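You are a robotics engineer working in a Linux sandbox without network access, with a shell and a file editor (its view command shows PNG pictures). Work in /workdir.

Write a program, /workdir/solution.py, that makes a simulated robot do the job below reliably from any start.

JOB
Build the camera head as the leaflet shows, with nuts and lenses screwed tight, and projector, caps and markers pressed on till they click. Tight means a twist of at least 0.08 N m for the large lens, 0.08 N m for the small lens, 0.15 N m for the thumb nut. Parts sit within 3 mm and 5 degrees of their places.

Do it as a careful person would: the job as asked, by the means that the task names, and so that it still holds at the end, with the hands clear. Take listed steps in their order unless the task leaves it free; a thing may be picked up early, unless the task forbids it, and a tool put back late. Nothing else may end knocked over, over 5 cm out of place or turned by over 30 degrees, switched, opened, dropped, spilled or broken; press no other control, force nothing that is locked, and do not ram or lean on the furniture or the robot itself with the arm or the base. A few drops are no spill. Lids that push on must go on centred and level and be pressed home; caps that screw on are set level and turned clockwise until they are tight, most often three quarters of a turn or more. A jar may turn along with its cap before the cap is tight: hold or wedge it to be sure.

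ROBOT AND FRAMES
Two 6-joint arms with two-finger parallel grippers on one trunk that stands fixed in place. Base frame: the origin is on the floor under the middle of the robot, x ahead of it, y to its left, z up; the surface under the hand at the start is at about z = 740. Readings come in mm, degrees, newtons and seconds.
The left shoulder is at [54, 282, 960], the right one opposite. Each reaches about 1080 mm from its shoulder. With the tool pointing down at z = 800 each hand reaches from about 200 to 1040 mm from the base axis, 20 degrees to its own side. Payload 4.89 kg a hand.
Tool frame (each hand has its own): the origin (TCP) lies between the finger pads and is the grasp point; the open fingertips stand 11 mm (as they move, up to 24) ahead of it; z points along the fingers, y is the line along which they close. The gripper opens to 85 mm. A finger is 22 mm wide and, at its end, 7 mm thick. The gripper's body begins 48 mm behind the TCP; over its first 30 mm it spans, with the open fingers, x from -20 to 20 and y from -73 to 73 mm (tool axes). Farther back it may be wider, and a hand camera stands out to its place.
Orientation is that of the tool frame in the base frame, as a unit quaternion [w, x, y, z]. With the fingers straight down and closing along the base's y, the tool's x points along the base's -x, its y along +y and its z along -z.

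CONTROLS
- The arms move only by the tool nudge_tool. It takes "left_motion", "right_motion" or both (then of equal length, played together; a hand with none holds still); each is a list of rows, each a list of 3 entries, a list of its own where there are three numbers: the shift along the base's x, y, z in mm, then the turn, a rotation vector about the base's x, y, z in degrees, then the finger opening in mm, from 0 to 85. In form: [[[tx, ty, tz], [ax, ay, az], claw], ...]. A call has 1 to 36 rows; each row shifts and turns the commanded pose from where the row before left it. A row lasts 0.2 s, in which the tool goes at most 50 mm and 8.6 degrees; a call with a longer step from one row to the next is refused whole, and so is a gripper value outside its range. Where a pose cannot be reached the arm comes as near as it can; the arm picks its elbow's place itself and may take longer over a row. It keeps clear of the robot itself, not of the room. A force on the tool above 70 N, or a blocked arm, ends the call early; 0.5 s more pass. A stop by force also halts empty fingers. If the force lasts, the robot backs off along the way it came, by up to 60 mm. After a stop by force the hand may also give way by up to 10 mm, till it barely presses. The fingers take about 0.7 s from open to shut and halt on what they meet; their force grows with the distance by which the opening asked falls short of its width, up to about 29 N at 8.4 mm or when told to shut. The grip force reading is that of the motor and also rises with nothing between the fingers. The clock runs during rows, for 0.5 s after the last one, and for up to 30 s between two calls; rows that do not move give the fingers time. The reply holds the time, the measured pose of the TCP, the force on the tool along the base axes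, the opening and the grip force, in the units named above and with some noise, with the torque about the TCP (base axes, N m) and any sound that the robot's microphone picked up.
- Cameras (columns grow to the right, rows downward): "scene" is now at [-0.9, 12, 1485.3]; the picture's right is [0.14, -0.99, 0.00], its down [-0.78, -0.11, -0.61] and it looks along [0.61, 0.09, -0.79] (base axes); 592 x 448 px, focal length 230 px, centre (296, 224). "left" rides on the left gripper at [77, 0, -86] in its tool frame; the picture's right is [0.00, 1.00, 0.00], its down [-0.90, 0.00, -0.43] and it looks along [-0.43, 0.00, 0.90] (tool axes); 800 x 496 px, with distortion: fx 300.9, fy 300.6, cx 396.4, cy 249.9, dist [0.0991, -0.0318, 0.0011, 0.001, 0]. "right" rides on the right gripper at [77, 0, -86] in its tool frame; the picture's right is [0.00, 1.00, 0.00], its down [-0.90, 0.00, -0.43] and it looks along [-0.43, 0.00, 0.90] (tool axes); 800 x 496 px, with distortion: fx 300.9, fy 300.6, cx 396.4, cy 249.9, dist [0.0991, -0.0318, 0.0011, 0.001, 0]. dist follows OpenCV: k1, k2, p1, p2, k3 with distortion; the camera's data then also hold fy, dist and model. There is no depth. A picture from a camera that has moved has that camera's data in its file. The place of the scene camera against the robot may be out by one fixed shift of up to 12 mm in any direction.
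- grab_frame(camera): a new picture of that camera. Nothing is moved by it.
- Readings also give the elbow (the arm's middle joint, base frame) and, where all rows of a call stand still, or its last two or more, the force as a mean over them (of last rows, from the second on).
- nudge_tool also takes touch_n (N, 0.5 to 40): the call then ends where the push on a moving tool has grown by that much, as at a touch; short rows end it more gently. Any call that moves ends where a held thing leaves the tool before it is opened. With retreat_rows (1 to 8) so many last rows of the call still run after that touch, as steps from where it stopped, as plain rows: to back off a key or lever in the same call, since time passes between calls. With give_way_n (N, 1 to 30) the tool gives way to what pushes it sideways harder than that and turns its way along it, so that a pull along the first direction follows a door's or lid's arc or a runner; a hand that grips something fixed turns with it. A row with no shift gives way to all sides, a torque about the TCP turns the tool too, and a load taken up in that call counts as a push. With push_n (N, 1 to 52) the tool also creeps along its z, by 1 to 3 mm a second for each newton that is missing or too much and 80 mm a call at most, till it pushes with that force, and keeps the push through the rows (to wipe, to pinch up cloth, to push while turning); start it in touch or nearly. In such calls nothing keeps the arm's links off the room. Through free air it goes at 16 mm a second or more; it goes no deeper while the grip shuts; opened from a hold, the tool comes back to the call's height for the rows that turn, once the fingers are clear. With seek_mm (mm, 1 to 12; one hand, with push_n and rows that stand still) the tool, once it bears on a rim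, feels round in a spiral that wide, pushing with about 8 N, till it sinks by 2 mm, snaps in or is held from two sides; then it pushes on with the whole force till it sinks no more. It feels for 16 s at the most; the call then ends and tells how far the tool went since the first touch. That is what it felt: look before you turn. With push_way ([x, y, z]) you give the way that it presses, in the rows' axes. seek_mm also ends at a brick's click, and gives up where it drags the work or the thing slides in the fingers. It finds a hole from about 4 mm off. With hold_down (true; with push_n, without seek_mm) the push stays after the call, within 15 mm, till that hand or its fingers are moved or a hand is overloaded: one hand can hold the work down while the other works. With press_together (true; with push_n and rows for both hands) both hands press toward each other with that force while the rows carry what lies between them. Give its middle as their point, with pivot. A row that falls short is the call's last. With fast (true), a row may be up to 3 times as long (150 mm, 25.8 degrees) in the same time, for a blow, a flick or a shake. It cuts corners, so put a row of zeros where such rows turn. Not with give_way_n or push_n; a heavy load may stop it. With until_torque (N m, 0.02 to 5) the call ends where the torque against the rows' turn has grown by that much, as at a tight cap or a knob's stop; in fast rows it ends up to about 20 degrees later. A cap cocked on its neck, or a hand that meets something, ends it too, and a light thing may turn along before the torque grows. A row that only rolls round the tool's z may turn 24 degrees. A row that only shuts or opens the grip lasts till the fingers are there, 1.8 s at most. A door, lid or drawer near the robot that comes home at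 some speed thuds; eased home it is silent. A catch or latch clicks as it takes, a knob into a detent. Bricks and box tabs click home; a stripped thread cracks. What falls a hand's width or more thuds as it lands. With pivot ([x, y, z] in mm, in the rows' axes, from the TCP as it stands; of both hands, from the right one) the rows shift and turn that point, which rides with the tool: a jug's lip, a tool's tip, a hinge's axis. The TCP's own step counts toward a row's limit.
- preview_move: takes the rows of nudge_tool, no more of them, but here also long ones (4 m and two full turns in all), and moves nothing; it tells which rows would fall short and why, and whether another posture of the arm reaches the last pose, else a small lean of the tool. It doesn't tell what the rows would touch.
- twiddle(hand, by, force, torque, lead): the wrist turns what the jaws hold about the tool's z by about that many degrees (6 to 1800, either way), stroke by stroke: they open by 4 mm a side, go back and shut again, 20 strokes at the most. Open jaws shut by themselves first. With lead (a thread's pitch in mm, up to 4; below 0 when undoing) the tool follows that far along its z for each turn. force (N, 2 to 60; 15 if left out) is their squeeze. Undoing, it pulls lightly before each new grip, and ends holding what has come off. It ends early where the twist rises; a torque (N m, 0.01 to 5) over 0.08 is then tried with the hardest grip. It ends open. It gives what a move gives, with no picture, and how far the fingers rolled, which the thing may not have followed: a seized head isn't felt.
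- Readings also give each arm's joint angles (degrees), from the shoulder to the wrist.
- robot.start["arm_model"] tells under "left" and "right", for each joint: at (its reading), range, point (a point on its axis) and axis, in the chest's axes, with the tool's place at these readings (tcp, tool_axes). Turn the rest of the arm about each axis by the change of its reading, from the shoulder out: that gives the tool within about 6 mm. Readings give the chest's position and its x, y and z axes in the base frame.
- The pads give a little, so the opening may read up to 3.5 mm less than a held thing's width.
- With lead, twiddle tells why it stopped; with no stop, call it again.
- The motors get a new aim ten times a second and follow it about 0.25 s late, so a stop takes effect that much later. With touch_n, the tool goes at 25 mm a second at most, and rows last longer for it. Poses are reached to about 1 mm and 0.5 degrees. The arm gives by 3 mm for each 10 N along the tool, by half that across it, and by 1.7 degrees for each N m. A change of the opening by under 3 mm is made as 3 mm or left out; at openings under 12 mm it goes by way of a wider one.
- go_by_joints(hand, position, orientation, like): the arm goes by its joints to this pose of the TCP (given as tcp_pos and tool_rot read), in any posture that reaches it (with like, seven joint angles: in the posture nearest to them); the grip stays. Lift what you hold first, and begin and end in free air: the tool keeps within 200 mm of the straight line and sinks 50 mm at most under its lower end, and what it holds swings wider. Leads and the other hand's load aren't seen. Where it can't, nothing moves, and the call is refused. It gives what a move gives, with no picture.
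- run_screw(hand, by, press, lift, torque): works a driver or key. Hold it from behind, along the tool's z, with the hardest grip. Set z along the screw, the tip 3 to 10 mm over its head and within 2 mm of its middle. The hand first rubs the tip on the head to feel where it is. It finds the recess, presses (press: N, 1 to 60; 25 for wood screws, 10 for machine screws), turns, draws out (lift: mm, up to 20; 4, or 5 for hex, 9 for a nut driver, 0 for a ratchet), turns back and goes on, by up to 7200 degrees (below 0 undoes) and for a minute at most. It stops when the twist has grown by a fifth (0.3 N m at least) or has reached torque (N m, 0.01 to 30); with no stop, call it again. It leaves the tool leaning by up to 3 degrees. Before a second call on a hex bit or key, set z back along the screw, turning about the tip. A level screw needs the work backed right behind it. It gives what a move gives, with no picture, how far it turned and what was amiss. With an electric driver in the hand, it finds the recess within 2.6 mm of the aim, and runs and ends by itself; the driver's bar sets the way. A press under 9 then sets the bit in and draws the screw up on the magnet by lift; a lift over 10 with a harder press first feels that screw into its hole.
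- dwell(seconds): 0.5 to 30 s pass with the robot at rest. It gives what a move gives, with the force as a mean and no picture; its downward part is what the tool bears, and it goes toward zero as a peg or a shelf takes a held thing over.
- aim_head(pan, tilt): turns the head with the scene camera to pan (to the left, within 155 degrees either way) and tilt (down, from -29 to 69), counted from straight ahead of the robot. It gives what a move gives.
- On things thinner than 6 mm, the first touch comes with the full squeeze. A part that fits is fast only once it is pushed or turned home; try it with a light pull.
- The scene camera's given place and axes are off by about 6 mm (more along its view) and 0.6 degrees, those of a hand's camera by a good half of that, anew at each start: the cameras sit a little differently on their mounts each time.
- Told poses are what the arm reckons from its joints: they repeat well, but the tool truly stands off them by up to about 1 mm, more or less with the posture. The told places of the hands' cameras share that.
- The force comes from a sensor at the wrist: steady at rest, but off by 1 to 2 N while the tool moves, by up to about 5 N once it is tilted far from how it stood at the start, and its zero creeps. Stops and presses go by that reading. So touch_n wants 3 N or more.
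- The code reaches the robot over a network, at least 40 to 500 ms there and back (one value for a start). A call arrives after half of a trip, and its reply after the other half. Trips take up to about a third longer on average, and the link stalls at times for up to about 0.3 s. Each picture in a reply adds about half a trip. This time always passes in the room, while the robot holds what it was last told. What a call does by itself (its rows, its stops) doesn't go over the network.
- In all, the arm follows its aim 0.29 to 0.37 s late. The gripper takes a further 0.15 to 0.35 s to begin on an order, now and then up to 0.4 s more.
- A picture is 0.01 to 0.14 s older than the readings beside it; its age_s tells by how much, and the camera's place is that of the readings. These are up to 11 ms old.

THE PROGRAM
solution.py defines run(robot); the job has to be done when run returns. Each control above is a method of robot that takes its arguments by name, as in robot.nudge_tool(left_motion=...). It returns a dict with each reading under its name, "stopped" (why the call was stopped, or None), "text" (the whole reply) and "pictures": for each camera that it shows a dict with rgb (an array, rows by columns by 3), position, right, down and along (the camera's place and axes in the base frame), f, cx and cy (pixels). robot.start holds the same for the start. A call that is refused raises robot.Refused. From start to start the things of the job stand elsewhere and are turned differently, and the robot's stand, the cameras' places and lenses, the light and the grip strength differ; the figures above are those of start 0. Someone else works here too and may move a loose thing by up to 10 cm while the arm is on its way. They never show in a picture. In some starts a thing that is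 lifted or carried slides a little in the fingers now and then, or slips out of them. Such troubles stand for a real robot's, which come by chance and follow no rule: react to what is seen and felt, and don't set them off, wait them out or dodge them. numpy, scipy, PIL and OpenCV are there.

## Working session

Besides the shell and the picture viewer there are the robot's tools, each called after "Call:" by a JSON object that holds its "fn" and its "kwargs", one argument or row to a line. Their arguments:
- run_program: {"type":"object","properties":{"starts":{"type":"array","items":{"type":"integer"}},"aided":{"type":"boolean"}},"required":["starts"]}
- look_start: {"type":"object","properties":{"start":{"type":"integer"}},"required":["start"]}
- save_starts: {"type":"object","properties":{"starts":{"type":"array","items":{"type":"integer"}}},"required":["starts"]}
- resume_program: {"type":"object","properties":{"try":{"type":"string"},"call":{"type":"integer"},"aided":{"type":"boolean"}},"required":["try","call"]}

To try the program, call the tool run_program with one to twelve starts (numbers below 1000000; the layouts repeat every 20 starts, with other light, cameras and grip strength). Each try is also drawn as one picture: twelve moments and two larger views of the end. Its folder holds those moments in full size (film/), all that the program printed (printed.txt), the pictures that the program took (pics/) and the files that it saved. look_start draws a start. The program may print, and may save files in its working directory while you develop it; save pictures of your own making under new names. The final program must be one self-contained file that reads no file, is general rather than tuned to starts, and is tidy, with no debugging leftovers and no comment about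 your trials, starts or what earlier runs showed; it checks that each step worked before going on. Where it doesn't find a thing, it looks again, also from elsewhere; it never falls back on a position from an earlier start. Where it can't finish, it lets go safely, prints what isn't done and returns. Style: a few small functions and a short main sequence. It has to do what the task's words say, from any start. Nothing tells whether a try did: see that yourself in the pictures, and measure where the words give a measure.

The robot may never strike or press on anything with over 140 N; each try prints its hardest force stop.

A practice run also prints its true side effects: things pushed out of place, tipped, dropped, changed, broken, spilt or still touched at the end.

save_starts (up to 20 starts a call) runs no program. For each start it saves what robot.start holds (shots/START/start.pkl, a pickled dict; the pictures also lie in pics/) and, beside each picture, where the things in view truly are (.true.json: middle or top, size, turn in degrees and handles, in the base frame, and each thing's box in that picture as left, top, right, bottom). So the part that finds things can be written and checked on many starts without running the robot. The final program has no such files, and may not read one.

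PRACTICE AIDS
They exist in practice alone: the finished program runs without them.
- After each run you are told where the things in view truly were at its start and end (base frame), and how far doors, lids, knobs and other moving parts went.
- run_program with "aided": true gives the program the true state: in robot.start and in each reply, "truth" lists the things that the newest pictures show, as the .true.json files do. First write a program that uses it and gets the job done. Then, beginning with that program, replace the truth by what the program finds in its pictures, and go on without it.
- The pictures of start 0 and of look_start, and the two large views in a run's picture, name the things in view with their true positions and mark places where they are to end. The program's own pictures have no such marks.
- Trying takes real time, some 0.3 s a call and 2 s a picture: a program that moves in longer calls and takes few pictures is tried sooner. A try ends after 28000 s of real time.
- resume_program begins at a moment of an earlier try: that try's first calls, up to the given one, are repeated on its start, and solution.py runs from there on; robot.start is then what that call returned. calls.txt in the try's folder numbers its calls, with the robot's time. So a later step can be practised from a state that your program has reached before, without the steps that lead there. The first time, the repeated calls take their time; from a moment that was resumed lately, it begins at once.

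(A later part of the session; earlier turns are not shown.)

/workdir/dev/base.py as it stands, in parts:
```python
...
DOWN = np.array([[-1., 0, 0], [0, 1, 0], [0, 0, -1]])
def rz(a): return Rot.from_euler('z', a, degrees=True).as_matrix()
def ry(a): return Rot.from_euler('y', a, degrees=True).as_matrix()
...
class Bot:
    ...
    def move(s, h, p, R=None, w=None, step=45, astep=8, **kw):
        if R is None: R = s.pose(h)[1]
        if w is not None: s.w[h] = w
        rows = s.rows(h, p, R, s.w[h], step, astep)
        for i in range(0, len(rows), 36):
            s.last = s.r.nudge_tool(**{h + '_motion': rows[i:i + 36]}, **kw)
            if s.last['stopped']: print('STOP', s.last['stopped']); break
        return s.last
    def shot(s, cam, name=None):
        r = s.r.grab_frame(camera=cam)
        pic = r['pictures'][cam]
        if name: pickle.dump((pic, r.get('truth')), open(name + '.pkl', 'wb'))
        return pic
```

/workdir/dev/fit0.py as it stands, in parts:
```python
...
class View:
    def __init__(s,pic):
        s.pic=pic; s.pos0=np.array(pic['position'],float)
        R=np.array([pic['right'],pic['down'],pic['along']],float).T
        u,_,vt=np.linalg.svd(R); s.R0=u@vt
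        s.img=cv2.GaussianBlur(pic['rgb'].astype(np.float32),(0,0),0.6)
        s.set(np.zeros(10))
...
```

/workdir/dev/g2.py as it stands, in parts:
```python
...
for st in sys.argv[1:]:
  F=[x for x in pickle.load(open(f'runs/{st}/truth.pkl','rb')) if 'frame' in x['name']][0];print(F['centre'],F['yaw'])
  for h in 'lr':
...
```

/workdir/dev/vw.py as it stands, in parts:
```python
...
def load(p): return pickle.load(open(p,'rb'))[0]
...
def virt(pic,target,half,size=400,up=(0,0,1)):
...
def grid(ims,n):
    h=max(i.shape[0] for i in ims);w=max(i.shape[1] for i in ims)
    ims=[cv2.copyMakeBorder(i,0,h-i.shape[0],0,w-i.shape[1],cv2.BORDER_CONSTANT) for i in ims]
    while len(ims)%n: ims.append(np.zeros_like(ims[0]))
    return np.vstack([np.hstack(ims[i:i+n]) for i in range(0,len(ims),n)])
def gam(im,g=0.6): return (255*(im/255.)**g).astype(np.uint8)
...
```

View /workdir/view/a.png

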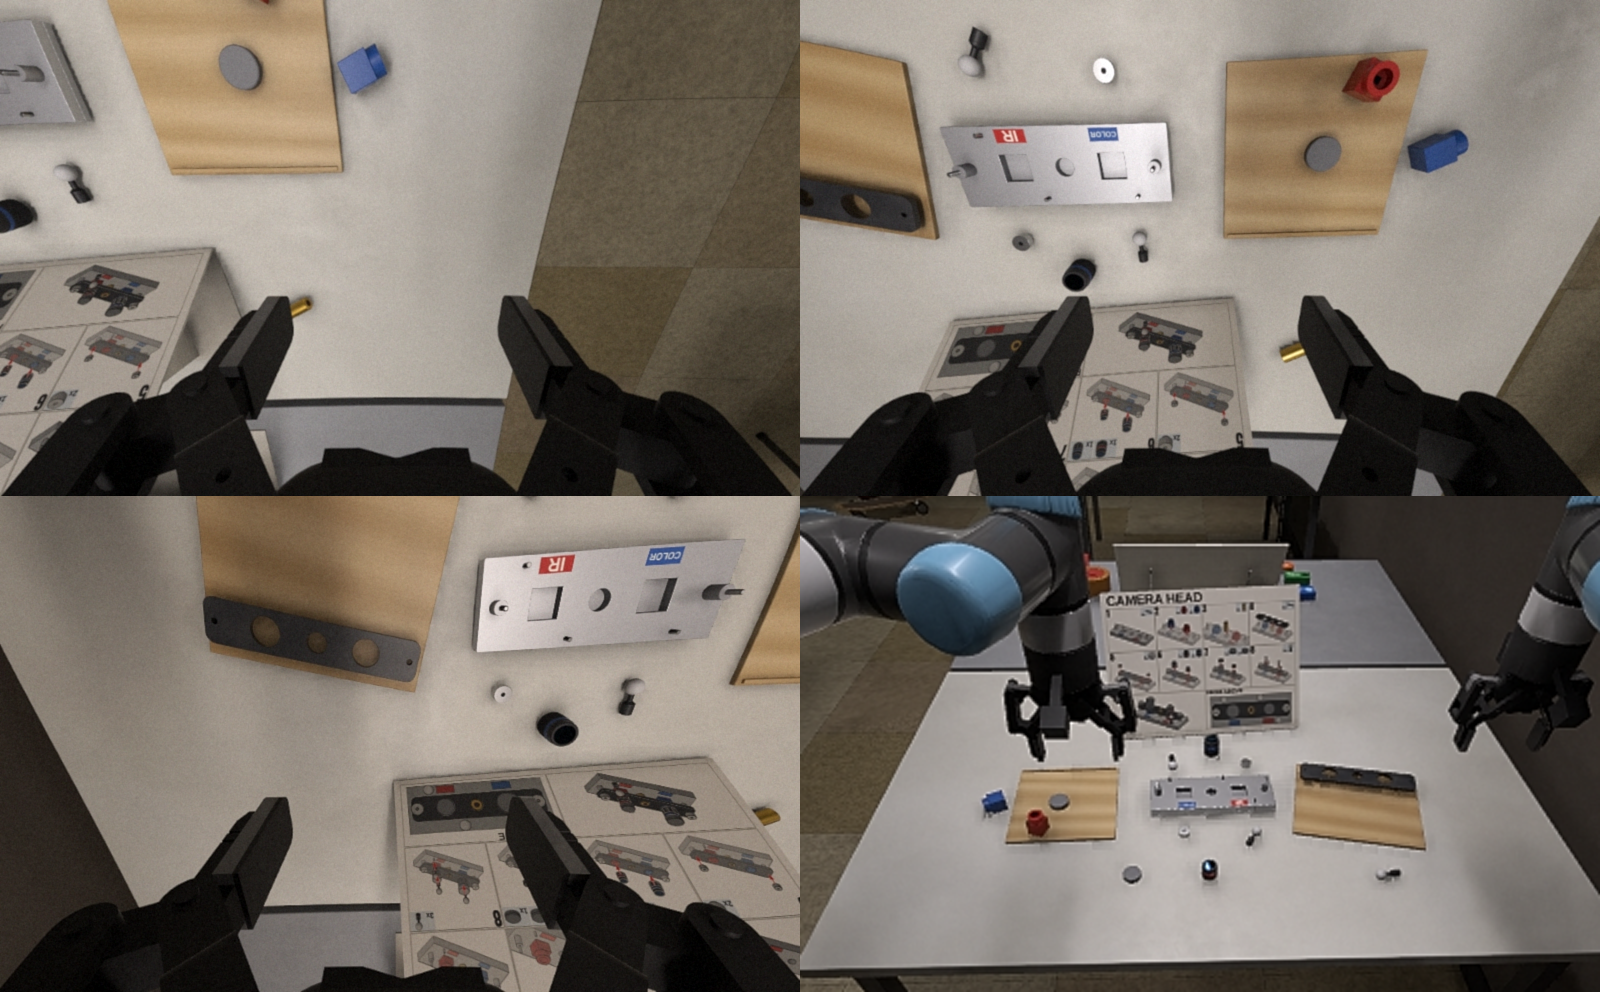

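```bash
cd /workdir
cat > dev/e5.py <<'EOF'
def run(robot):
    b = Bot(robot)
    b.move('right', [600, -450, 1050], DOWN)
    T = [('small', [459, 108], -110), ('nut', [362, 52], -90), ('mark', [523, 59], -45), ('large', [782, 378], -60), ('lcap', [643, 489], -45), ('blue', [534, 290], -30), ('scap', [761, 181], -60), ('proj', [708, 357], -70), ('red', [725, 39], -70)]
    for n, t, yaw in T:
        R = rz(yaw) @ ry(-50) @ DOWN
        d = rz(yaw) @ [1, 0, 0]
        z = 800 if n in ('small', 'nut', 'lcap', 'mark') else 820
        q = np.array([t[0], t[1], z]) + 20 * d
        b.move('left', [q[0], q[1], 900], R)
        b.move('left', q, R); b.shot('left', f'{n}3')
        b.move('left', q + [0, 0, 100], R)
EOF
cat dev/base.py dev/e5.py > solution.py
```

```text
(no output)
```

Call:
{"fn": "run_program", "kwargs": {
  "starts": [0],
  "aided": true
}}

```text
start 0: the program ran to its end; ended at 47 s after 37 calls; force stops 0; side effects: none; picture: runs/009_start0/film.png
truly, at the start (base frame, mm): camera head frame middle [624.0, 75.0, 767.0], turned -89.0 degrees; blue camera middle [534.0, 290.0, 768.0], turned 25.0 degrees; red camera middle [725.0, 39.0, 760.0], turned 8.0 degrees; clamp plate middle [658.0, -230.0, 761.0], turned -90.0 degrees; large lens middle [782.0, 378.0, 760.0], turned 97.0 degrees; large lens cap middle [643.0, 489.0, 745.0], turned 121.0 degrees; small lens middle [459.0, 108.0, 756.0], turned 133.0 degrees; small lens cap middle [761.0, 181.0, 745.0], turned -139.0 degrees; dot projector middle [708.0, 357.0, 758.0], turned -170.0 degrees; thumb nut middle [801.0, -114.0, 747.0], turned 70.0 degrees; thumb nut middle [362.0, 52.0, 747.0], turned -23.0 degrees; tracking marker middle [523.0, 59.0, 748.0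], turned 53.0 degrees; tracking marker middle [740.0, -17.0, 748.0], turned 120.0 degrees; tracking marker middle [524.0, 6.0, 748.0], turned 47.0 degrees; parts board middle [630.0, 335.0, 746.0], turned -90.0 degrees; parts board middle [596.0, -231.0, 748.0], turned -90.0 degrees
truly, at the end (base frame, mm): camera head frame middle [624.0, 75.0, 767.0], turned -89.0 degrees; blue camera middle [534.0, 290.0, 768.0], turned 25.0 degrees; red camera middle [725.0, 39.0, 760.0], turned 8.0 degrees; clamp plate middle [658.0, -230.0, 761.0], turned -90.0 degrees; large lens middle [782.0, 378.0, 760.0], turned 97.0 degrees; large lens cap middle [643.0, 489.0, 745.0], turned 121.0 degrees; small lens middle [459.0, 108.0, 756.0], turned 133.0 degrees; small lens cap middle [761.0, 181.0, 745.0], turned -139.0 degrees; dot projector middle [708.0, 357.0, 758.0], turned -170.0 degrees; thumb nut middle [801.0, -114.0, 747.0], turned 70.0 degrees; thumb nut middle [362.0, 52.0, 747.0], turned -23.0 degrees; tracking marker middle [523.0, 59.0, 748.0], turned 53.0 degrees; tracking marker middle [740.0, -17.0, 748.0], turned 120.0 degrees; tracking marker middle [524.0, 6.0, 748.0], turned 47.0 degrees; leaflet middle [932.0, 60.0, 873.0], turned -90.0 degrees; parts board middle [596.0, -231.0, 748.0], turned -90.0 degrees
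```

```bash
cd /workdir; python3 -c "
import sys;sys.path.insert(0,'dev')
from vw import *
T = dict(blue=[534, 290, 768], large=[782, 378, 760], proj=[708, 357, 758], scap=[761,181,745], lcap=[643, 489, 745], small=[459, 108, 756],red=[725, 39, 760], mark=[523, 59, 748], nut=[362, 52, 747])
ims=[gam(virt(load(f'runs/009_start0/{n}3.pkl'),t,30,300),0.6) for n,t in T.items()]
cv2.imwrite('view/a.png',grid(ims,5))
"
```

```text
(no output)
```

View /workdir/view/a.png

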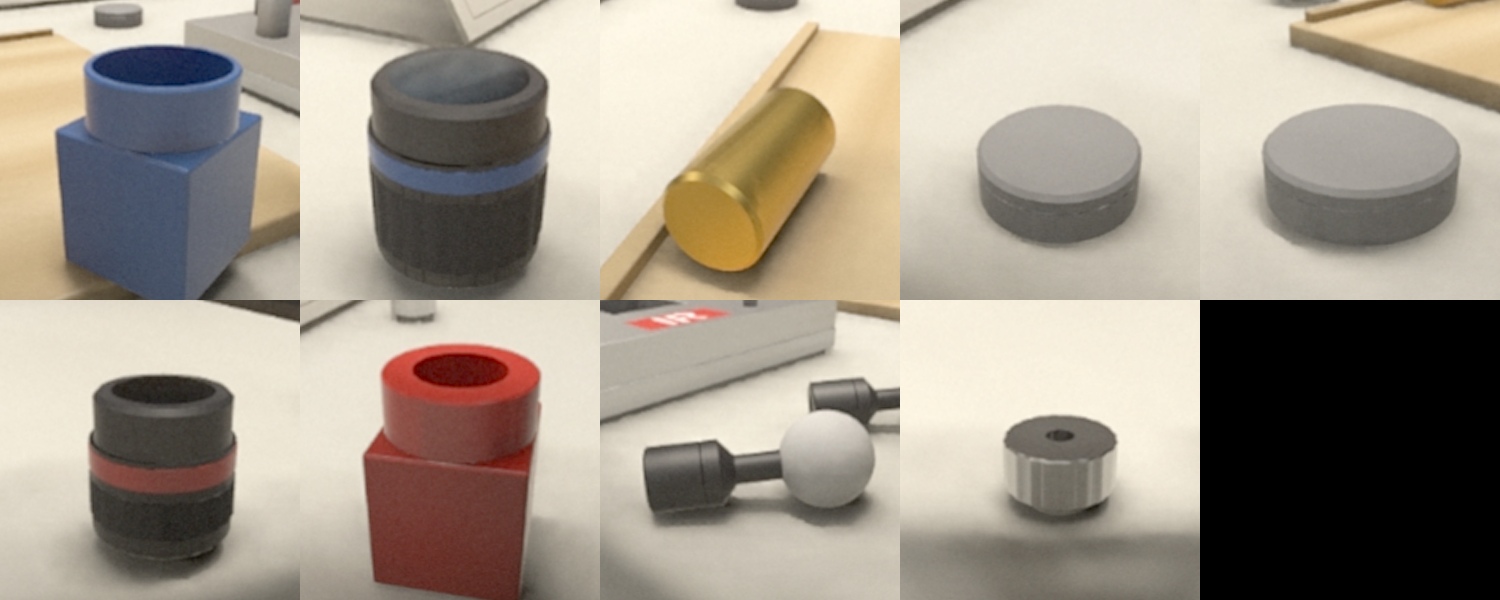

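```bash
mkdir -p /workdir/src; cd /workdir; cat > src/a_geometry.py <<'EOF'
"""Builds the camera head: cameras, projector, clamp plate, thumb nuts, lenses, caps, markers.

Things are found by fitting the edges of their known shapes to the hand cameras' pictures.
Lengths are in mm and angles in degrees, in the base frame unless said otherwise.
"""
import cv2
import numpy as np
from scipy import ndimage
from scipy.spatial.transform import Rotation

TABLE, BOARD_TOP, FRAME_TOP = 740.0, 748.0, 762.0
X, Y, Z = np.eye(3)


class Trouble(Exception):
    """A step did not work out."""


# ---------------------------------------------------------------- poses and shapes

def turn(rotvec):
    return Rotation.from_rotvec(rotvec, degrees=True).as_matrix()


def rotvec_of(rot):
    return Rotation.from_matrix(rot).as_rotvec(degrees=True)


def unit(v):
    return v / (np.linalg.norm(v, axis=-1, keepdims=True) + 1e-12)


def heading(v):
    return np.degrees(np.arctan2(v[1], v[0]))


def angle_between(a, b):
    return np.degrees(np.arccos(np.clip(unit(a) @ unit(b), -1, 1)))


def wrap(angle, period=360):
    return (angle + period / 2) % period - period / 2


class Pose:
    """A rigid placement; `a * b` chains two, and calling one maps points."""

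    def __init__(self, pos=(0, 0, 0), rot=np.eye(3)):
        self.pos, self.rot = np.array(pos, float), np.array(rot, float)

    def __call__(self, points):
        return np.asarray(points, float) @ self.rot.T + self.pos

    def __mul__(self, other):
        return Pose(self(other.pos), self.rot @ other.rot)

    def inverse(self):
        return Pose(-self.pos @ self.rot, self.rot.T)

    def shifted(self, by):
        return Pose(self.pos + by, self.rot)

    def turned(self, rot, about):
        return Pose(about + rot @ (self.pos - about), rot @ self.rot)

    @property
    def axis(self):
        return self.rot[:, 2]


def drum(diameter, z0, z1, x=0, y=0):
    return 'drum', np.array([x, y, (z0 + z1) / 2]), np.array([diameter, diameter, z1 - z0]) / 2


def block(length, width, z0, z1, x=0, y=0):
    return 'block', np.array([x, y, (z0 + z1) / 2]), np.array([length, width, z1 - z0]) / 2


def ball(diameter, z):
    return 'ball', np.array([0, 0, z]), np.full(3, diameter / 2)


def line(a, b, spacing):
    """Rows of point and tangent along a straight edge."""
    count = max(2, round(np.linalg.norm(b - a) / spacing))
    points = a + (b - a) * (np.arange(count)[:, None] + 0.75) / (count + 0.5)
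    return np.hstack([points, np.tile(unit(b - a), (count, 1))])


def circle(centre, radius, spacing, u=X, v=Y):
    """Rows of point and tangent round a circular edge."""
    a = np.linspace(0, 2 * np.pi, 4 * max(2, round(1.6 * radius / spacing)), endpoint=False)[:, None]
    return np.hstack([centre + radius * (np.cos(a) * u + np.sin(a) * v), np.cos(a) * v - np.sin(a) * u])


class Shape:
    """A union of drums, blocks and balls. Those of no height are lines on the surface."""

    def __init__(self, *pieces, spacing=2.5):
        self.pieces, self.spacing = pieces, spacing
        self.solids = [piece for piece in pieces if piece[2][2] > 0]
        self.creases = np.vstack([edge for piece in pieces for edge in self.creases_of(*piece)])
        self.height = max(mid[2] + half[2] for _, mid, half in pieces)
        self.radius = max(half[0] for _, _, half in pieces)

    def creases_of(self, kind, mid, half):
        spacing = min(self.spacing, 2.5) if half[0] < 20 else self.spacing
        corners = half * [[1, 1, 0], [-1, 1, 0], [-1, -1, 0], [1, -1, 0]]
        for level in {-half[2], half[2]}:
            if kind == 'drum':
                yield circle(mid + level * Z, half[0], spacing)
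            elif kind == 'block':
                yield from (line(*(mid + level * Z + corners[[i - 1, i]]), spacing) for i in range(4))
        if kind == 'block' and half[2] > 0:
            yield from (line(mid + c - half * Z, mid + c + half * Z, spacing) for c in corners)

    def outlines_of(self, kind, mid, half, eye):
        ray = (eye - mid) * ([1, 1, 0] if kind == 'drum' else 1)
        sine = half[0] / max(np.linalg.norm(ray), 1e-6)
        if kind == 'block' or sine >= 1 or half[2] < 1.5:
            return
        side = unit(np.cross(ray, Z + 1e-6 * X))
        mid, reach = mid + half[0] * sine * unit(ray), half[0] * np.sqrt(1 - sine ** 2)
        if kind == 'ball':
            yield circle(mid, reach, 2, side, np.cross(unit(ray), side))
        else:
            for foot in (mid + reach * side, mid - reach * side):
                yield line(foot - half * Z, foot + half * Z, 2)

    def edges(self, eye):
        """Points and tangents of the edges that show from `eye`, in the shape's own frame."""
        rows = np.vstack([self.creases] + [e for solid in self.solids for e in self.outlines_of(*solid, eye)])
        steps = np.array([0.6, 1.5, 3, 5, 8, 12, 17, 23, 30, 38, 47])[:, None, None]
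        shown = self.distance(rows[:, :3] + steps * unit(eye - rows[:, :3])).min(axis=0) > -0.05
        return rows[shown, :3], rows[shown, 3:]

    def distance(self, points):
        """Signed distance of points from the surface."""
        nearest = np.inf
        for kind, mid, half in self.solids:
            x, y, z = np.moveaxis(np.abs(points - mid), -1, 0)
            if kind == 'ball':
                over = [np.sqrt(x * x + y * y + z * z) - half[0]]
            elif kind == 'drum':
                over = [np.hypot(x, y) - half[0], z - half[2]]
            else:
                over = [x - half[0], y - half[1], z - half[2]]
            deepest = np.max(over, axis=0)
            outside = np.sqrt(sum(np.maximum(o, 0) ** 2 for o in over))
            nearest = np.minimum(nearest, np.where(deepest > 0, outside, deepest))
        return nearest
EOF
cat > src/c_view.py <<'EOF'


# ---------------------------------------------------------------- pictures and edge fitting

def fingertip(opening):
    """How far the fingertips stand ahead of the TCP."""
    return np.interp(opening, [0, 22, 40, 60, 75, 85], [23.9, 23.8, 22.6, 19.0, 14.7, 10.8])


class View:
    """A hand camera's picture. The hand's `mount` corrects the camera's told place."""

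    def __init__(self, picture, hand):
        axes = np.array([picture['right'], picture['down'], picture['along']], float).T
        self.told = Pose(picture['position'], Rotation.from_matrix(axes).as_matrix())
        self.hand, self.tool, self.opening = hand, hand.pose, hand.opening
        self.focal = np.array([picture['f'], picture['fy']])
        self.centre = np.array([picture['cx'], picture['cy']])
        self.dist = picture['dist']
        self.image = cv2.GaussianBlur(picture['rgb'].astype(np.float32), (0, 0), 0.7)
        self.size = np.array(self.image.shape[1::-1])

    @property
    def camera(self):
        return self.told * self.hand.mount

    def project(self, points):
        x, y, z = np.moveaxis(self.camera.inverse()(points), -1, 0)
        x, y = (np.clip(v / np.maximum(z, 1), -1.6, 1.6) for v in (x, y))
        k1, k2, p1, p2, k3 = self.dist
        rr = x * x + y * y
        gain = 1 + rr * (k1 + rr * (k2 + rr * k3)) + 2 * (p1 * y + p2 * x)
        return np.stack([x * gain + p2 * rr, y * gain + p1 * rr], -1) * self.focal + self.centre

    def shows(self, points):
        """Which points lie in the picture and are not behind the gripper."""
        to_tool = self.tool.inverse()
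        eye = to_tool(self.camera.pos)
        ray = to_tool(points) - eye
        share = np.minimum(1, (fingertip(self.opening) + 2 - eye[2]) / np.maximum(ray[..., 2], 1e-3))
        x, y = eye[0] + share * ray[..., 0], eye[1] + share * ray[..., 1]
        clear = (x > 15) | (np.abs(y) < self.opening / 2 - 1.5) & (ray[..., 0] > -1.45 * ray[..., 2])
        pixels = self.project(points)
        return clear & np.all((pixels > 4) & (pixels < self.size - 5), axis=-1) & (ray[..., 2] > 0)

    def read(self, pixels, image=None):
        pixels = pixels.astype(np.float32)
        return cv2.remap(self.image if image is None else image, pixels[..., 0], pixels[..., 1],
                         cv2.INTER_LINEAR, borderMode=cv2.BORDER_REPLICATE)

    def edges(self, shape, pose, others=()):
        """The visible edge points of a placed shape, their pixels and their normals in the picture."""
        eye = self.camera.pos
        points, tangents = shape.edges(pose.inverse()(eye))
        points, tangents = pose(points), tangents @ pose.rot.T
        shown = self.shows(points)
        for other in others:
            path = points + np.arange(2, 140, 5)[:, None, None] * unit(eye - points)
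            shown &= other.distance(path).min(axis=0) > 1
        points, tangents = points[shown], tangents[shown]
        pixels = self.project(points)
        along = unit(self.project(points + 0.2 * tangents) - pixels)
        return points, pixels, along[:, ::-1] * [-1, 1]

    def nearest_edge(self, pixels, normals, reach):
        """How far along each normal the likeliest edge in the picture lies, and how clear it is (0 to 1)."""
        offsets = np.arange(-reach - 1.5, reach + 1.6, 0.5)
        grid = pixels[:, None] + offsets[:, None] * normals[:, None]
        along = (normals[:, ::-1] * [1, -1])[:, None]
        before, middle, after = (self.read(grid + k * along) for k in (-1, 0, 1))
        profile = (before + middle + after) / 3
        slope = np.linalg.norm(profile[:, 2:] - profile[:, :-2], axis=2)
        crosswise = np.linalg.norm(after - before, axis=2)[:, 2:-2] / 2
        low, top, high, offsets = slope[:, :-2], slope[:, 1:-1], slope[:, 2:], offsets[2:-2]
        clarity = top ** 2 / (top ** 2 + 4 * crosswise ** 2 + 30) * ((top >= low) & (top > high))
        best = (clarity * top ** 0.3 * np.exp(-0.5 * (offsets / reach) ** 2)).argmax(axis=1)
        low, top, high, clarity = (a[np.arange(len(best)), best] for a in (low, top, high, clarity))
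        return offsets[best] + np.clip(0.25 * (low - high) / np.minimum(low - 2 * top + high, -1e-6), -0.3, 0.3), clarity


def edge_terms(view, shape, pose, others, reach):
    """For each visible edge point: itself, its pull per mm of shift, its miss in pixels and its clarity."""
    points, pixels, normals = view.edges(shape, pose, others)
    if len(points) == 0:
        return points, points, np.zeros(0), np.zeros(0)
    pull = np.stack([((view.project(points + 0.1 * e) - pixels) * normals).sum(1) / 0.1 for e in np.eye(3)], 1)
    return (points, pull) + view.nearest_edge(pixels, normals, reach)


def fit(shape, pose, views, spread, reaches=(6, 4, 3, 2, 1.5), others=(), axes=np.eye(3), calibrate=()):
    """Moves a shape onto the edges in the views; returns its pose and the share of its edges that match.

    `spread` is the doubt about the given pose: three shifts and three turns, along `axes`.
    The camera mounts of the hands in `calibrate` are corrected as well.
    """
    doubt = np.array(list(spread) + [3, 3, 3, 0.5, 0.5, 0.5] * len(calibrate), float)
    moved = np.zeros(len(doubt))
    for reach in reaches:
        middle = pose(shape.height / 2 * Z)
        rows, misses, weights = [], [], []
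        for view in views:
            points, pull, miss, clarity = edge_terms(view, shape, pose, others, reach)
            camera = view.camera
            by_mount = -np.hstack([pull @ camera.rot, np.radians(np.cross(points - camera.pos, pull)) @ camera.rot])
            rows.append(np.hstack([pull @ axes, np.radians(np.cross(points - middle, pull)) @ axes]
                                  + [by_mount * (hand is view.hand) for hand in calibrate]))
            misses.append(miss)
            weights.append(clarity)
        rows, misses, weights = np.vstack(rows), np.concatenate(misses), np.concatenate(weights)
        step = np.zeros(len(doubt))
        for scale in (reach, reach / 2, reach / 3, reach / 3):
            weight = 0.5 * weights / (1 + ((misses - rows @ step) / scale) ** 2) ** 2
            step = np.linalg.solve(rows.T * weight @ rows + np.diag(doubt ** -2),
                                   rows.T @ (weight * misses) - moved / doubt ** 2)
        moved += step
        pose = pose.turned(turn(axes @ step[3:6]), middle).shifted(axes @ step[:3])
        for hand, change in zip(calibrate, step[6:].reshape(-1, 6)):
            hand.mount = hand.mount * Pose(change[:3], turn(change[3:]))
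    matched = weights * np.exp(-((misses - rows @ step) / 1.2) ** 2)
    return pose, matched.sum() / (len(matched) + 10)
EOF
cat > dev/lib.py <<'EOF'
import glob,pickle,sys,time,json
import numpy as np, cv2
def loadsrc(g,upto='z'):
    for f in sorted(glob.glob('/workdir/src/*.py')):
        if f.split('/')[-1][0]<=upto: exec(compile(open(f).read(),f,'exec'),g)
loadsrc(globals(),globals().get('UPTO','z'))
_a=np.array([-0.43,0,0.9028]);_a/=np.linalg.norm(_a)
CAM_IN_TOOL=Pose([76.8,0,-86.2],np.array([[0,1,0],np.cross(_a,[0,1,0]),_a]).T)
class FakeHand:
    def __init__(s,name): s.name=name; s.mount=Pose(); s.opening=85; s.pose=Pose()
def mkview(path,hand,opening=85):
    pic=pickle.load(open(path,'rb'))[0]
    return picview(pic,hand,opening)
def picview(pic,hand,opening=85):
    axes=np.array([pic['right'],pic['down'],pic['along']],float).T
    hand.pose=Pose(pic['position'],Rotation.from_matrix(axes).as_matrix())*CAM_IN_TOOL.inverse(); hand.opening=pic.get('width',opening)
    return View(pic,hand)
def overlay(view,shape,pose,half=None,size=300,others=()):
    P,uv,n=view.edges(shape,pose,others)
    c=view.project(pose(shape.height/2*Z))
    d=np.linalg.norm(pose.pos-view.camera.pos)
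    hp=(half or max(shape.radius,shape.height/2)*1.7)*300/d*1.1
    k=size/(2*hp); M=np.array([[k,0,size/2-k*c[0]],[0,k,size/2-k*c[1]]])
    im=cv2.warpAffine((255*(np.clip(view.image[:,:,::-1],0,255)/255)**0.7).astype(np.uint8),M,(size,size),flags=cv2.INTER_CUBIC)
    for u in uv: cv2.circle(im,tuple(int(x) for x in np.round((u*k+M[:,2])*16)),14,(0,255,0),-1,cv2.LINE_AA,4)
    return im
def grid(ims,n):
    h=max(i.shape[0] for i in ims);w=max(i.shape[1] for i in ims)
    ims=[cv2.copyMakeBorder(i,0,h-i.shape[0],0,w-i.shape[1],cv2.BORDER_CONSTANT) for i in ims]
    while len(ims)%n: ims.append(np.zeros_like(ims[0]))
    return np.vstack([np.hstack(ims[i:i+n]) for i in range(0,len(ims),n)])
def pp(p): return f'{np.round(p.pos,2)} yaw {heading(p.rot[:,0]):.2f} axis {np.round(p.axis,3)}'
def mp(m): return f'{np.round(m.pos,2)} {np.round(rotvec_of(m.rot),2)}'
np.set_printoptions(suppress=True,linewidth=200)
def survey(run):
    H={'l':FakeHand('left'),'r':FakeHand('right')}
    S=[mkview(f,H[f.split('/')[-1][1]]) for f in sorted(glob.glob(run+'/s[lr]?.pkl'))]
    C=[mkview(f,H[f.split('/')[-1][1]]) for f in sorted(glob.glob(run+'/c[lr]?.pkl'))]
    return H,S,C,pickle.load(open(run+'/truth.pkl','rb'))
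RUNS={int(r.split('start')[1]):r for r in glob.glob('/workdir/runs/00[68]_start*')}
EOF
cat > dev/g3.py <<'EOF'
from lib import *
FR=Shape(block(240,88,-22,0),drum(20.8,0,0),*[p for s in (-1,1) for p in (block(30,30,0,0,54*s),block(32,14,0,0,50*s,-34),drum(14,0,17,105*s),drum(5,17,33,105*s))],*[drum(5,0,10,x,y) for x,y in ((-80,36),(28,36),(80,-36))],spacing=6)
for s,run in sorted(RUNS.items()):
    H,S,C,T=survey(run)
    F=[x for x in T if 'frame' in x['name']][0]
    p0=Pose(F['centre'][:2]+[762],turn(F['yaw']*Z))
    t=time.time()
    p,q=fit(FR,p0,S+C,[10,10,.3,.05,.05,3],(8,8,6,5,4,3,2,1.5,1.5),calibrate=list(H.values()))
    print(s,F['centre'][:2],F['yaw'],pp(p),round(q,2),'L',mp(H['l'].mount),'R',mp(H['r'].mount),round(time.time()-t,1))
    print('    ',[tuple(np.round(np.r_[(lambda r:r.pos-p.pos)(fit(FR,p,[v],[3,3,3,.01,.01,1],(2,1.5))[0])],1).tolist()) for v in C])
    if s==0:
        pickle.dump((H['l'].mount.pos,H['l'].mount.rot),open('/workdir/dev/m0.pkl','wb'))
        cv2.imwrite('/workdir/view/a.png',grid([overlay(v,FR,p,135,800)[200:600] for v in (C[0],C[3],C[4],C[8])],2))
EOF
cd dev; python3 g3.py
```

```text
0 [624.0, 75.0] -89.0 [624.14  74.8  762.57] yaw -89.42 axis [ 0. -0.  1.] 0.6 L [2.43 1.74 1.18] [-0.51 -0.06 -0.12] R [ 4.33 -0.51 -5.28] [ 0.27 -0.14  0.26] 0.7
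     [(0.1, -0.0, -0.2), (-0.1, -0.0, 0.4), (-0.1, 0.0, -0.1), (-0.1, 0.3, -0.1), (-0.1, 0.1, 0.3), (0.1, 0.1, 0.6), (0.0, -0.9, -0.1), (1.2, -0.7, 0.5), (0.2, -0.1, -0.1), (-0.1, 0.3, 1.3)]
1 [731.0, 39.0] -10.0 [729.66  38.12 761.88] yaw -10.44 axis [-0.  0.  1.] 0.55 L [0.02 2.4  1.04] [-0.29  0.3   0.17] R [ 3.38 -1.4  -0.23] [-0.56 -0.12  0.26] 0.7
     [(0.0, 0.1, 0.2), (0.1, 0.1, -0.0), (0.1, -0.1, 0.2), (0.0, -0.3, 0.0), (-0.1, -0.1, 0.1), (-0.5, 0.0, -0.1), (0.9, 0.3, 1.1), (0.5, 0.5, 1.3), (-0.2, 0.1, -0.4), (-1.0, 0.2, 0.5)]
3 [745.0, 182.0] -17.0 [744.69 181.78 762.35] yaw -16.85 axis [-0.     0.001  1.   ] 0.58 L [ 1.33  1.24 -8.75] [ 0.04 -0.21  0.11] R [ 0.58 -2.38 -1.54] [ 0.34  0.06 -0.06] 0.7
     [(-0.0, 0.0, -0.1), (-1.0, -0.1, -0.5), (0.6, -1.5, 0.4), (0.1, -0.2, 0.0), (-0.0, -0.1, 0.2), (-0.1, 0.3, -0.6), (0.6, -0.0, -0.1), (0.3, 0.9, -0.1), (0.3, 0.2, -0.3), (-0.0, 0.2, -0.2)]
6 [725.0, 49.0] 6.0 [723.88  48.3  762.  ] yaw 6.11 axis [ 0. -0.  1.] 0.61 L [ 2.1  -1.32  1.61] [0.05 0.   0.02] R [-4.02  2.6   1.3 ] [ 0.17 -0.06 -0.16] 0.7
     [(-0.0, -0.1, 0.5), (0.0, -0.1, 0.2), (-0.4, -0.1, -0.1), (-0.3, -0.2, -0.0), (0.2, -0.4, 0.3), (-0.5, 0.1, 0.8), (0.7, 0.3, 0.5), (0.3, 0.5, -0.2), (0.2, 0.2, -0.4), (-0.1, 0.2, 1.0)]
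8 [573.0, 9.0] 40.0 [573.02   7.67 761.99] yaw 39.74 axis [-0.001 -0.     1.   ] 0.59 L [-1.95 -4.72 -3.88] [ 0.2   0.33 -0.04] R [-1.8   4.69  1.3 ] [-0.34 -0.07 -0.07] 0.7
     [(0.4, 0.2, -0.2), (-0.0, -0.0, 0.1), (-0.0, -0.1, -0.1), (0.2, 0.1, -0.0), (0.2, 0.3, 0.7), (-0.9, -0.4, 0.6), (0.5, 0.6, 1.6), (-0.1, 0.0, 1.4), (-0.2, -0.5, 0.8), (-0.6, -0.5, 0.0)]
9 [684.0, 3.0] -3.0 [684.74   2.99 761.85] yaw -2.52 axis [0. 0. 1.] 0.61 L [-1.2   3.72 -8.28] [-0.24 -0.2   0.16] R [-1.55  1.34 -3.83] [-0.07  0.14 -0.04] 0.7
     [(0.2, 0.0, 0.6), (0.4, 0.2, 0.3), (0.1, 0.1, 0.4), (-0.1, 0.2, -0.2), (0.3, 0.1, 0.9), (-0.0, -0.2, 0.2), (-0.6, -0.3, -0.3), (-0.3, -1.4, 0.0), (0.3, 0.4, -0.4), (0.1, -0.2, 0.5)]
12 [627.0, -40.0] 176.0 [627.15 -40.72 761.98] yaw 175.99 axis [ 0.    -0.001  1.   ] 0.63 L [-2.96 -2.49  2.75] [-0.3  -0.16  0.07] R [-1.03  0.72 -7.89] [ 0.13 -0.    0.31] 0.7
     [(-0.4, -0.1, 0.5), (0.1, -0.0, 0.5), (0.0, 0.1, 0.5), (0.0, 0.4, -1.3), (0.4, -0.2, 0.9), (-0.1, 0.0, 0.3), (-0.1, -0.2, 0.4), (-0.1, -0.1, -0.1), (0.0, 0.2, 0.1), (-0.1, -0.0, -0.1)]
14 [770.0, 80.0] -90.0 [769.53  79.76 762.64] yaw -90.05 axis [ 0.    -0.001  1.   ] 0.54 L [-1.35 -1.26 -3.28] [-0.04  0.06 -0.13] R [ 2.14 -2.01 -5.82] [0.21 0.09 0.1 ] 0.7
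     [(-0.2, -0.2, 0.5), (0.0, -0.7, 0.5), (0.3, -0.3, 0.8), (0.2, 0.0, 0.0), (0.0, -0.4, 0.0), (0.0, 0.3, 0.2), (0.1, 0.2, 0.1), (-0.2, 0.5, 0.0), (-0.2, 0.2, 0.4), (-0.2, 0.1, -0.3)]
15 [672.0, 31.0] -87.0 [673.34  31.55 761.99] yaw -87.29 axis [0. 0. 1.] 0.64 L [ 2.8  -1.51 -6.17] [ 0.1   0.01 -0.2 ] R [ 0.03  1.99 -9.76] [-0.11  0.14 -0.04] 0.7
     [(0.0, 0.1, 0.6), (0.0, -0.0, 0.7), (0.0, 0.5, 0.3), (-0.1, 0.2, -0.5), (0.2, 0.4, 0.7), (0.0, -0.0, -0.0), (-0.4, -0.5, 0.5), (0.0, -0.2, -0.2), (0.3, 0.0, 0.0), (-0.1, -0.4, 0.4)]
16 [809.0, -71.0] -88.0 [808.87 -71.81 762.18] yaw -87.68 axis [0. 0. 1.] 0.61 L [-0.2   1.05 -5.98] [-0.31  0.37  0.04] R [-1.3  -0.12  0.59] [-0.2   0.19  0.03] 0.7
     [(0.1, 0.1, -0.3), (-0.0, -0.5, 0.2), (0.1, -0.2, -0.1), (-0.1, -0.4, -0.2), (0.2, -0.2, 0.2), (-0.0, 0.2, 0.3), (-0.2, 0.2, 0.7), (-0.4, 0.5, 0.5), (0.3, 0.2, -0.3), (-0.1, 0.1, 0.5)]
18 [865.0, -9.0] 59.0 [864.73  -9.15 761.99] yaw 59.34 axis [-0. -0.  1.] 0.61 L [-1.4   0.85  1.75] [-0.07 -0.21 -0.15] R [-1.14  0.78  6.47] [-0.11 -0.32 -0.06] 0.7
     [(0.3, -0.0, -0.4), (-0.0, -0.5, 0.3), (0.4, -0.0, -0.4), (-0.3, 0.2, -0.7), (0.6, 0.0, -0.2), (-0.0, 0.0, -0.2), (-0.3, 0.2, 0.3), (-0.8, 0.2, 0.3), (-0.2, 0.0, 0.4), (-0.1, -0.0, 0.3)]
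```

View /workdir/view/a.png

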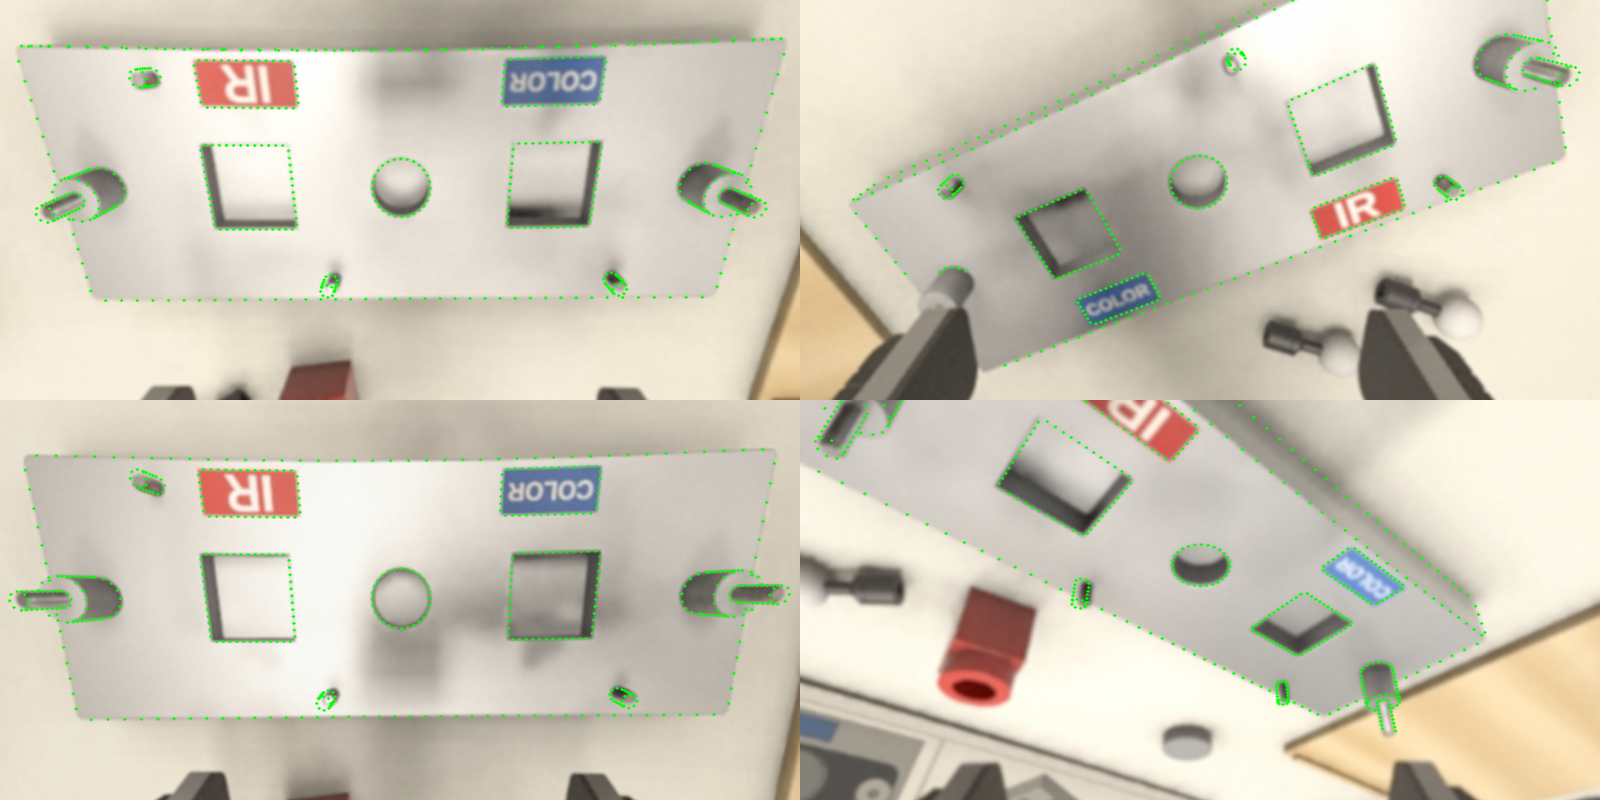

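```bash
cd /workdir; sed -i 's/\[3, 3, 3, 0.5, 0.5, 0.5\]/[3, 3, 6, 0.4, 0.4, 0.4]/' src/c_view.py; cat >> dev/lib.py <<'EOF'
def allrows(shape,eye): return np.vstack([shape.creases]+[e for s in shape.solids for e in shape.outlines_of(*s,eye)])
def tune(build,par,free,data,spread,iters=(3,2,1.5,1.5),refit=True):
    """data: list of [views, pose]"""
    par=dict(par)
    for reach in iters:
        S=build(**par); J=[];M=[];W=[]
        for n,d in enumerate(data):
            if refit: d[1]=fit(S,d[1],d[0],spread,(reach,reach))[0]
            pose=d[1]
            for v in d[0]:
                eye=pose.inverse()(v.camera.pos); A=allrows(S,eye)
                P,pull,miss,cl=edge_terms(v,S,pose,(),reach)
                if not len(P): continue
                idx=np.linalg.norm(pose(A[:,:3])[None]-P[:,None],axis=2).argmin(1)
                cols=[]
                for k in free:
                    for e in (1e-3,-1e-3):
                        B=allrows(build(**{**par,k:par[k]+e}),eye)
                        if len(B)==len(A): break
                    cols.append((((B-A)[idx,:3]@pose.rot.T)*pull).sum(1)/e)
                Pj=np.zeros((len(P),6*len(data))); Pj[:,6*n:6*n+6]=np.hstack([pull,np.radians(np.cross(P-pose.pos,pull))])
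                J.append(np.hstack([np.array(cols).T,Pj]));M.append(miss);W.append(cl)
        J=np.vstack(J);M=np.concatenate(M);W=np.concatenate(W);st=np.zeros(J.shape[1])
        reg=np.r_[np.ones(len(free)),np.tile(np.array(spread,float)**-2,len(data))]
        for sc in (reach,reach/2,reach/2):
            w=W/(1+((M-J@st)/sc)**2)**2; st=np.linalg.solve(J.T*w@J+np.diag(reg),J.T@(w*M))
        for k,s in zip(free,st): par[k]+=s
    return {k:round(float(v),2) for k,v in par.items()}
EOF
cat > dev/g4.py <<'EOF'
from lib import *
def FRb(L,W,H,hd,pw,px,lw,lh,lx,ly,sd,sh,sx,td,th,pd,ph,x1,y1,x2,y2,x3,y3):
    return Shape(block(L,W,-H,0),drum(hd,0,0),*[p for s in (-1,1) for p in (block(pw,pw,0,0,px*s),block(lw,lh,0,0,lx*s,ly),drum(sd,0,sh,sx*s),drum(td,sh,th,sx*s))],*[drum(pd,0,ph,x,y) for x,y in ((x1,y1),(x2,y2),(x3,y3))],spacing=6)
par=dict(L=240,W=88,H=22,hd=20.8,pw=30,px=54,lw=32,lh=14,lx=50,ly=-34,sd=14,sh=17,sx=104.2,td=5,th=33,pd=5,ph=10,x1=-80,y1=35,x2=28,y2=35,x3=80,y3=-35)
FR=FRb(**par);data=[]
for s,run in sorted(RUNS.items()):
    H,S,C,T=survey(run)
    F=[x for x in T if 'frame' in x['name']][0]
    p0=Pose(F['centre'][:2]+[762],turn(F['yaw']*Z))
    for h in H.values():
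        p,q=fit(FR,p0,[v for v in S+C if v.hand is h],[10,10,.3,.05,.05,3],(8,8,6,5,4,3,2,1.5,1.5),calibrate=[h])
        data+=[[[v],p] for v in C if v.hand is h][::2]
    if s==0: H0=H
V=[mkview(f'/workdir/runs/004_start0/frame{k}.pkl',H0['l']) for k in range(9)]
data+=[[[v],data[0][1]] for v in V]
pickle.dump({k:(h.mount.pos,h.mount.rot) for k,h in H0.items()},open('/workdir/dev/m0.pkl','wb'))
print(tune(FRb,par,[k for k in par if k not in('px',)],data,[1,1,1,.1,.1,.5]))
print(tune(FRb,par,[k for k in par if k not in('px',)],data[-9:],[1,1,1,.1,.1,.5]))
EOF
cd dev; python3 g4.py
cat > g5.py <<'EOF'
from lib import *
H={k:FakeHand(k) for k in 'lr'}
for k,m in pickle.load(open('/workdir/dev/m0.pkl','rb')).items(): H[k].mount=Pose(*m)
def vs(n): return [mkview(f'/workdir/runs/004_start0/{n}{k}.pkl',H['l']) for k in range(3) if n!='scap']+[mkview(f'/workdir/runs/009_start0/{n}3.pkl',H['l'])]
cam=lambda w,h,d,H,b: Shape(block(w,w,0,h),drum(d,h,H),drum(b,H,H))
lens=lambda td,th,bd,bh,r0,r1,fd,H,gd: Shape(drum(td,0,th),drum(bd,th,bh),drum(bd,r0,r0),drum(bd,r1,r1),drum(fd,bh,H-1),drum(fd-2,H-1,H),drum(gd,H,H))
cap=lambda d,H,c: Shape(drum(d,0,H-c),drum(d-2*c,H-c,H))
nut=lambda d,H,cd,ch,b: Shape(drum(cd,0,ch),drum(d,ch,H),drum(b,H,H))
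mark=lambda fd,fh,sd,bd,H: Shape(drum(fd,0,fh),drum(sd,fh+3,H-bd+.5),ball(bd,H-bd/2))
proj=lambda d,H,c,w: Shape(drum(d,c,H-c),drum(d-2*c,0,H),drum(w,H,H))
def lying(c,hd,h,t=90): R=turn(hd*Z)@turn(t*Y); return Pose(np.array(c)-R[:,2]*h/2,R)
up=lambda c,y=0:Pose(c,turn(y*Z))
flat=[3,3,.3,.05,.05,3]
ims=[]
for n,b,par,pose,sp in [('blue',cam,dict(w=29,h=29,d=28.5,H=41,b=25.5),up([534,290,748],25),flat),('red',cam,dict(w=29,h=29,d=28.5,H=41,b=17),up([725,39,740],8),flat),
  ('large',lens,dict(td=25,th=5,bd=34,bh=30,r0=24,r1=28,fd=32.5,H=40,gd=26),up([782,378,740]),flat),('small',lens,dict(td=16,th=5,bd=28,bh=22,r0=16,r1=20,fd=26.5,H=32,gd=20),up([459,108,740]),flat),
  ('lcap',cap,dict(d=38,H=11,c=1),up([643,489,740]),flat),('nut',nut,dict(d=22,H=14,cd=15,ch=4,b=5.5),up([362,52,740]),flat),
  ('mark',mark,dict(fd=13,fh=14,sd=5.5,bd=19,H=45),lying([523,59,748],-143,45,85),[3,3,1,3,3,10]),('proj',proj,dict(d=20,H=40,c=.8,w=10),lying([708,357,758],-96,40),[3,3,1,3,3,10])]:
    V=vs(n); best=max((fit(b(**par),pose.turned(turn(a*Z),pose(par['H']/2*Z)),V,sp,(12,10,8,6,4,3,2)) for a in ((0,10,20,-10) if n in('mark','proj') else (0,))),key=lambda r:r[1])
    d=[[V,best[0]]]; par=tune(b,par,list(par),d,sp); p,q=fit(b(**par),d[0][1],V,sp,(1.5,))
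    print(n,par,pp(p),round(q,2))
    ims+=[overlay(v,b(**par),p,size=260) for v in (V[1],V[2],V[3])]
plate=lambda L,W,H,sx,sd,mx,md,pd: Shape(block(L,W,0,H),drum(pd,H,H),*[q for s in (-1,1) for q in (drum(sd,H,H,sx*s),drum(md,H,H,mx*s))],spacing=5)
V=[mkview(f'/workdir/runs/004_start0/plate{k}.pkl',H['r']) for k in range(3)]
par=dict(L=228,W=46,H=8,sx=104,sd=6,mx=54,md=30,pd=22); d=[[V,fit(plate(**par),up([658,-230,757],-90),V,flat,(10,8,6,4))[0]]]
print(tune(plate,par,list(par),d,flat),pp(d[0][1]))
cv2.imwrite('/workdir/view/a.png',grid(ims,6))
EOF
python3 g5.py
```

```text
{'L': 240.65, 'W': 87.43, 'H': 23.36, 'hd': 21.26, 'pw': 30.45, 'px': 54.0, 'lw': 31.93, 'lh': 13.89, 'lx': 50.24, 'ly': -34.13, 'sd': 13.9, 'sh': 18.38, 'sx': 104.43, 'td': 4.87, 'th': 31.96, 'pd': 4.8, 'ph': 9.36, 'x1': -80.33, 'y1': 35.17, 'x2': 26.17, 'y2': 35.15, 'x3': 80.34, 'y3': -35.14}
{'L': 240.43, 'W': 87.75, 'H': 23.8, 'hd': 20.9, 'pw': 30.08, 'px': 54.0, 'lw': 31.95, 'lh': 13.88, 'lx': 50.28, 'ly': -34.14, 'sd': 13.9, 'sh': 18.18, 'sx': 104.51, 'td': 4.86, 'th': 31.95, 'pd': 4.76, 'ph': 9.2, 'x1': -80.35, 'y1': 35.12, 'x2': 26.23, 'y2': 35.16, 'x3': 80.36, 'y3': -35.15}
blue {'w': 28.84, 'h': 29.64, 'd': 28.26, 'H': 41.34, 'b': 25.7} [534.64 289.75 746.8 ] yaw 25.33 axis [-0.  0.  1.] 0.59
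red {'w': 29.03, 'h': 29.11, 'd': 28.29, 'H': 41.0, 'b': 17.23} [725.68  38.72 738.91] yaw 8.12 axis [ 0. -0.  1.] 0.63Traceback (most recent call last):
  File "/workdir/dev/g5.py", line 20, in <module>
    d=[[V,best[0]]]; par=tune(b,par,list(par),d,sp); p,q=fit(b(**par),d[0][1],V,sp,(1.5,))
                         ~~~~^^^^^^^^^^^^^^^^^^^^^^
  File "/workdir/dev/lib.py", line 60, in tune
    cols.append((((B-A)[idx,:3]@pose.rot.T)*pull).sum(1)/e)
                   ~^~
ValueError: operands could not be broadcast together with shapes (470,6) (468,6) 
```

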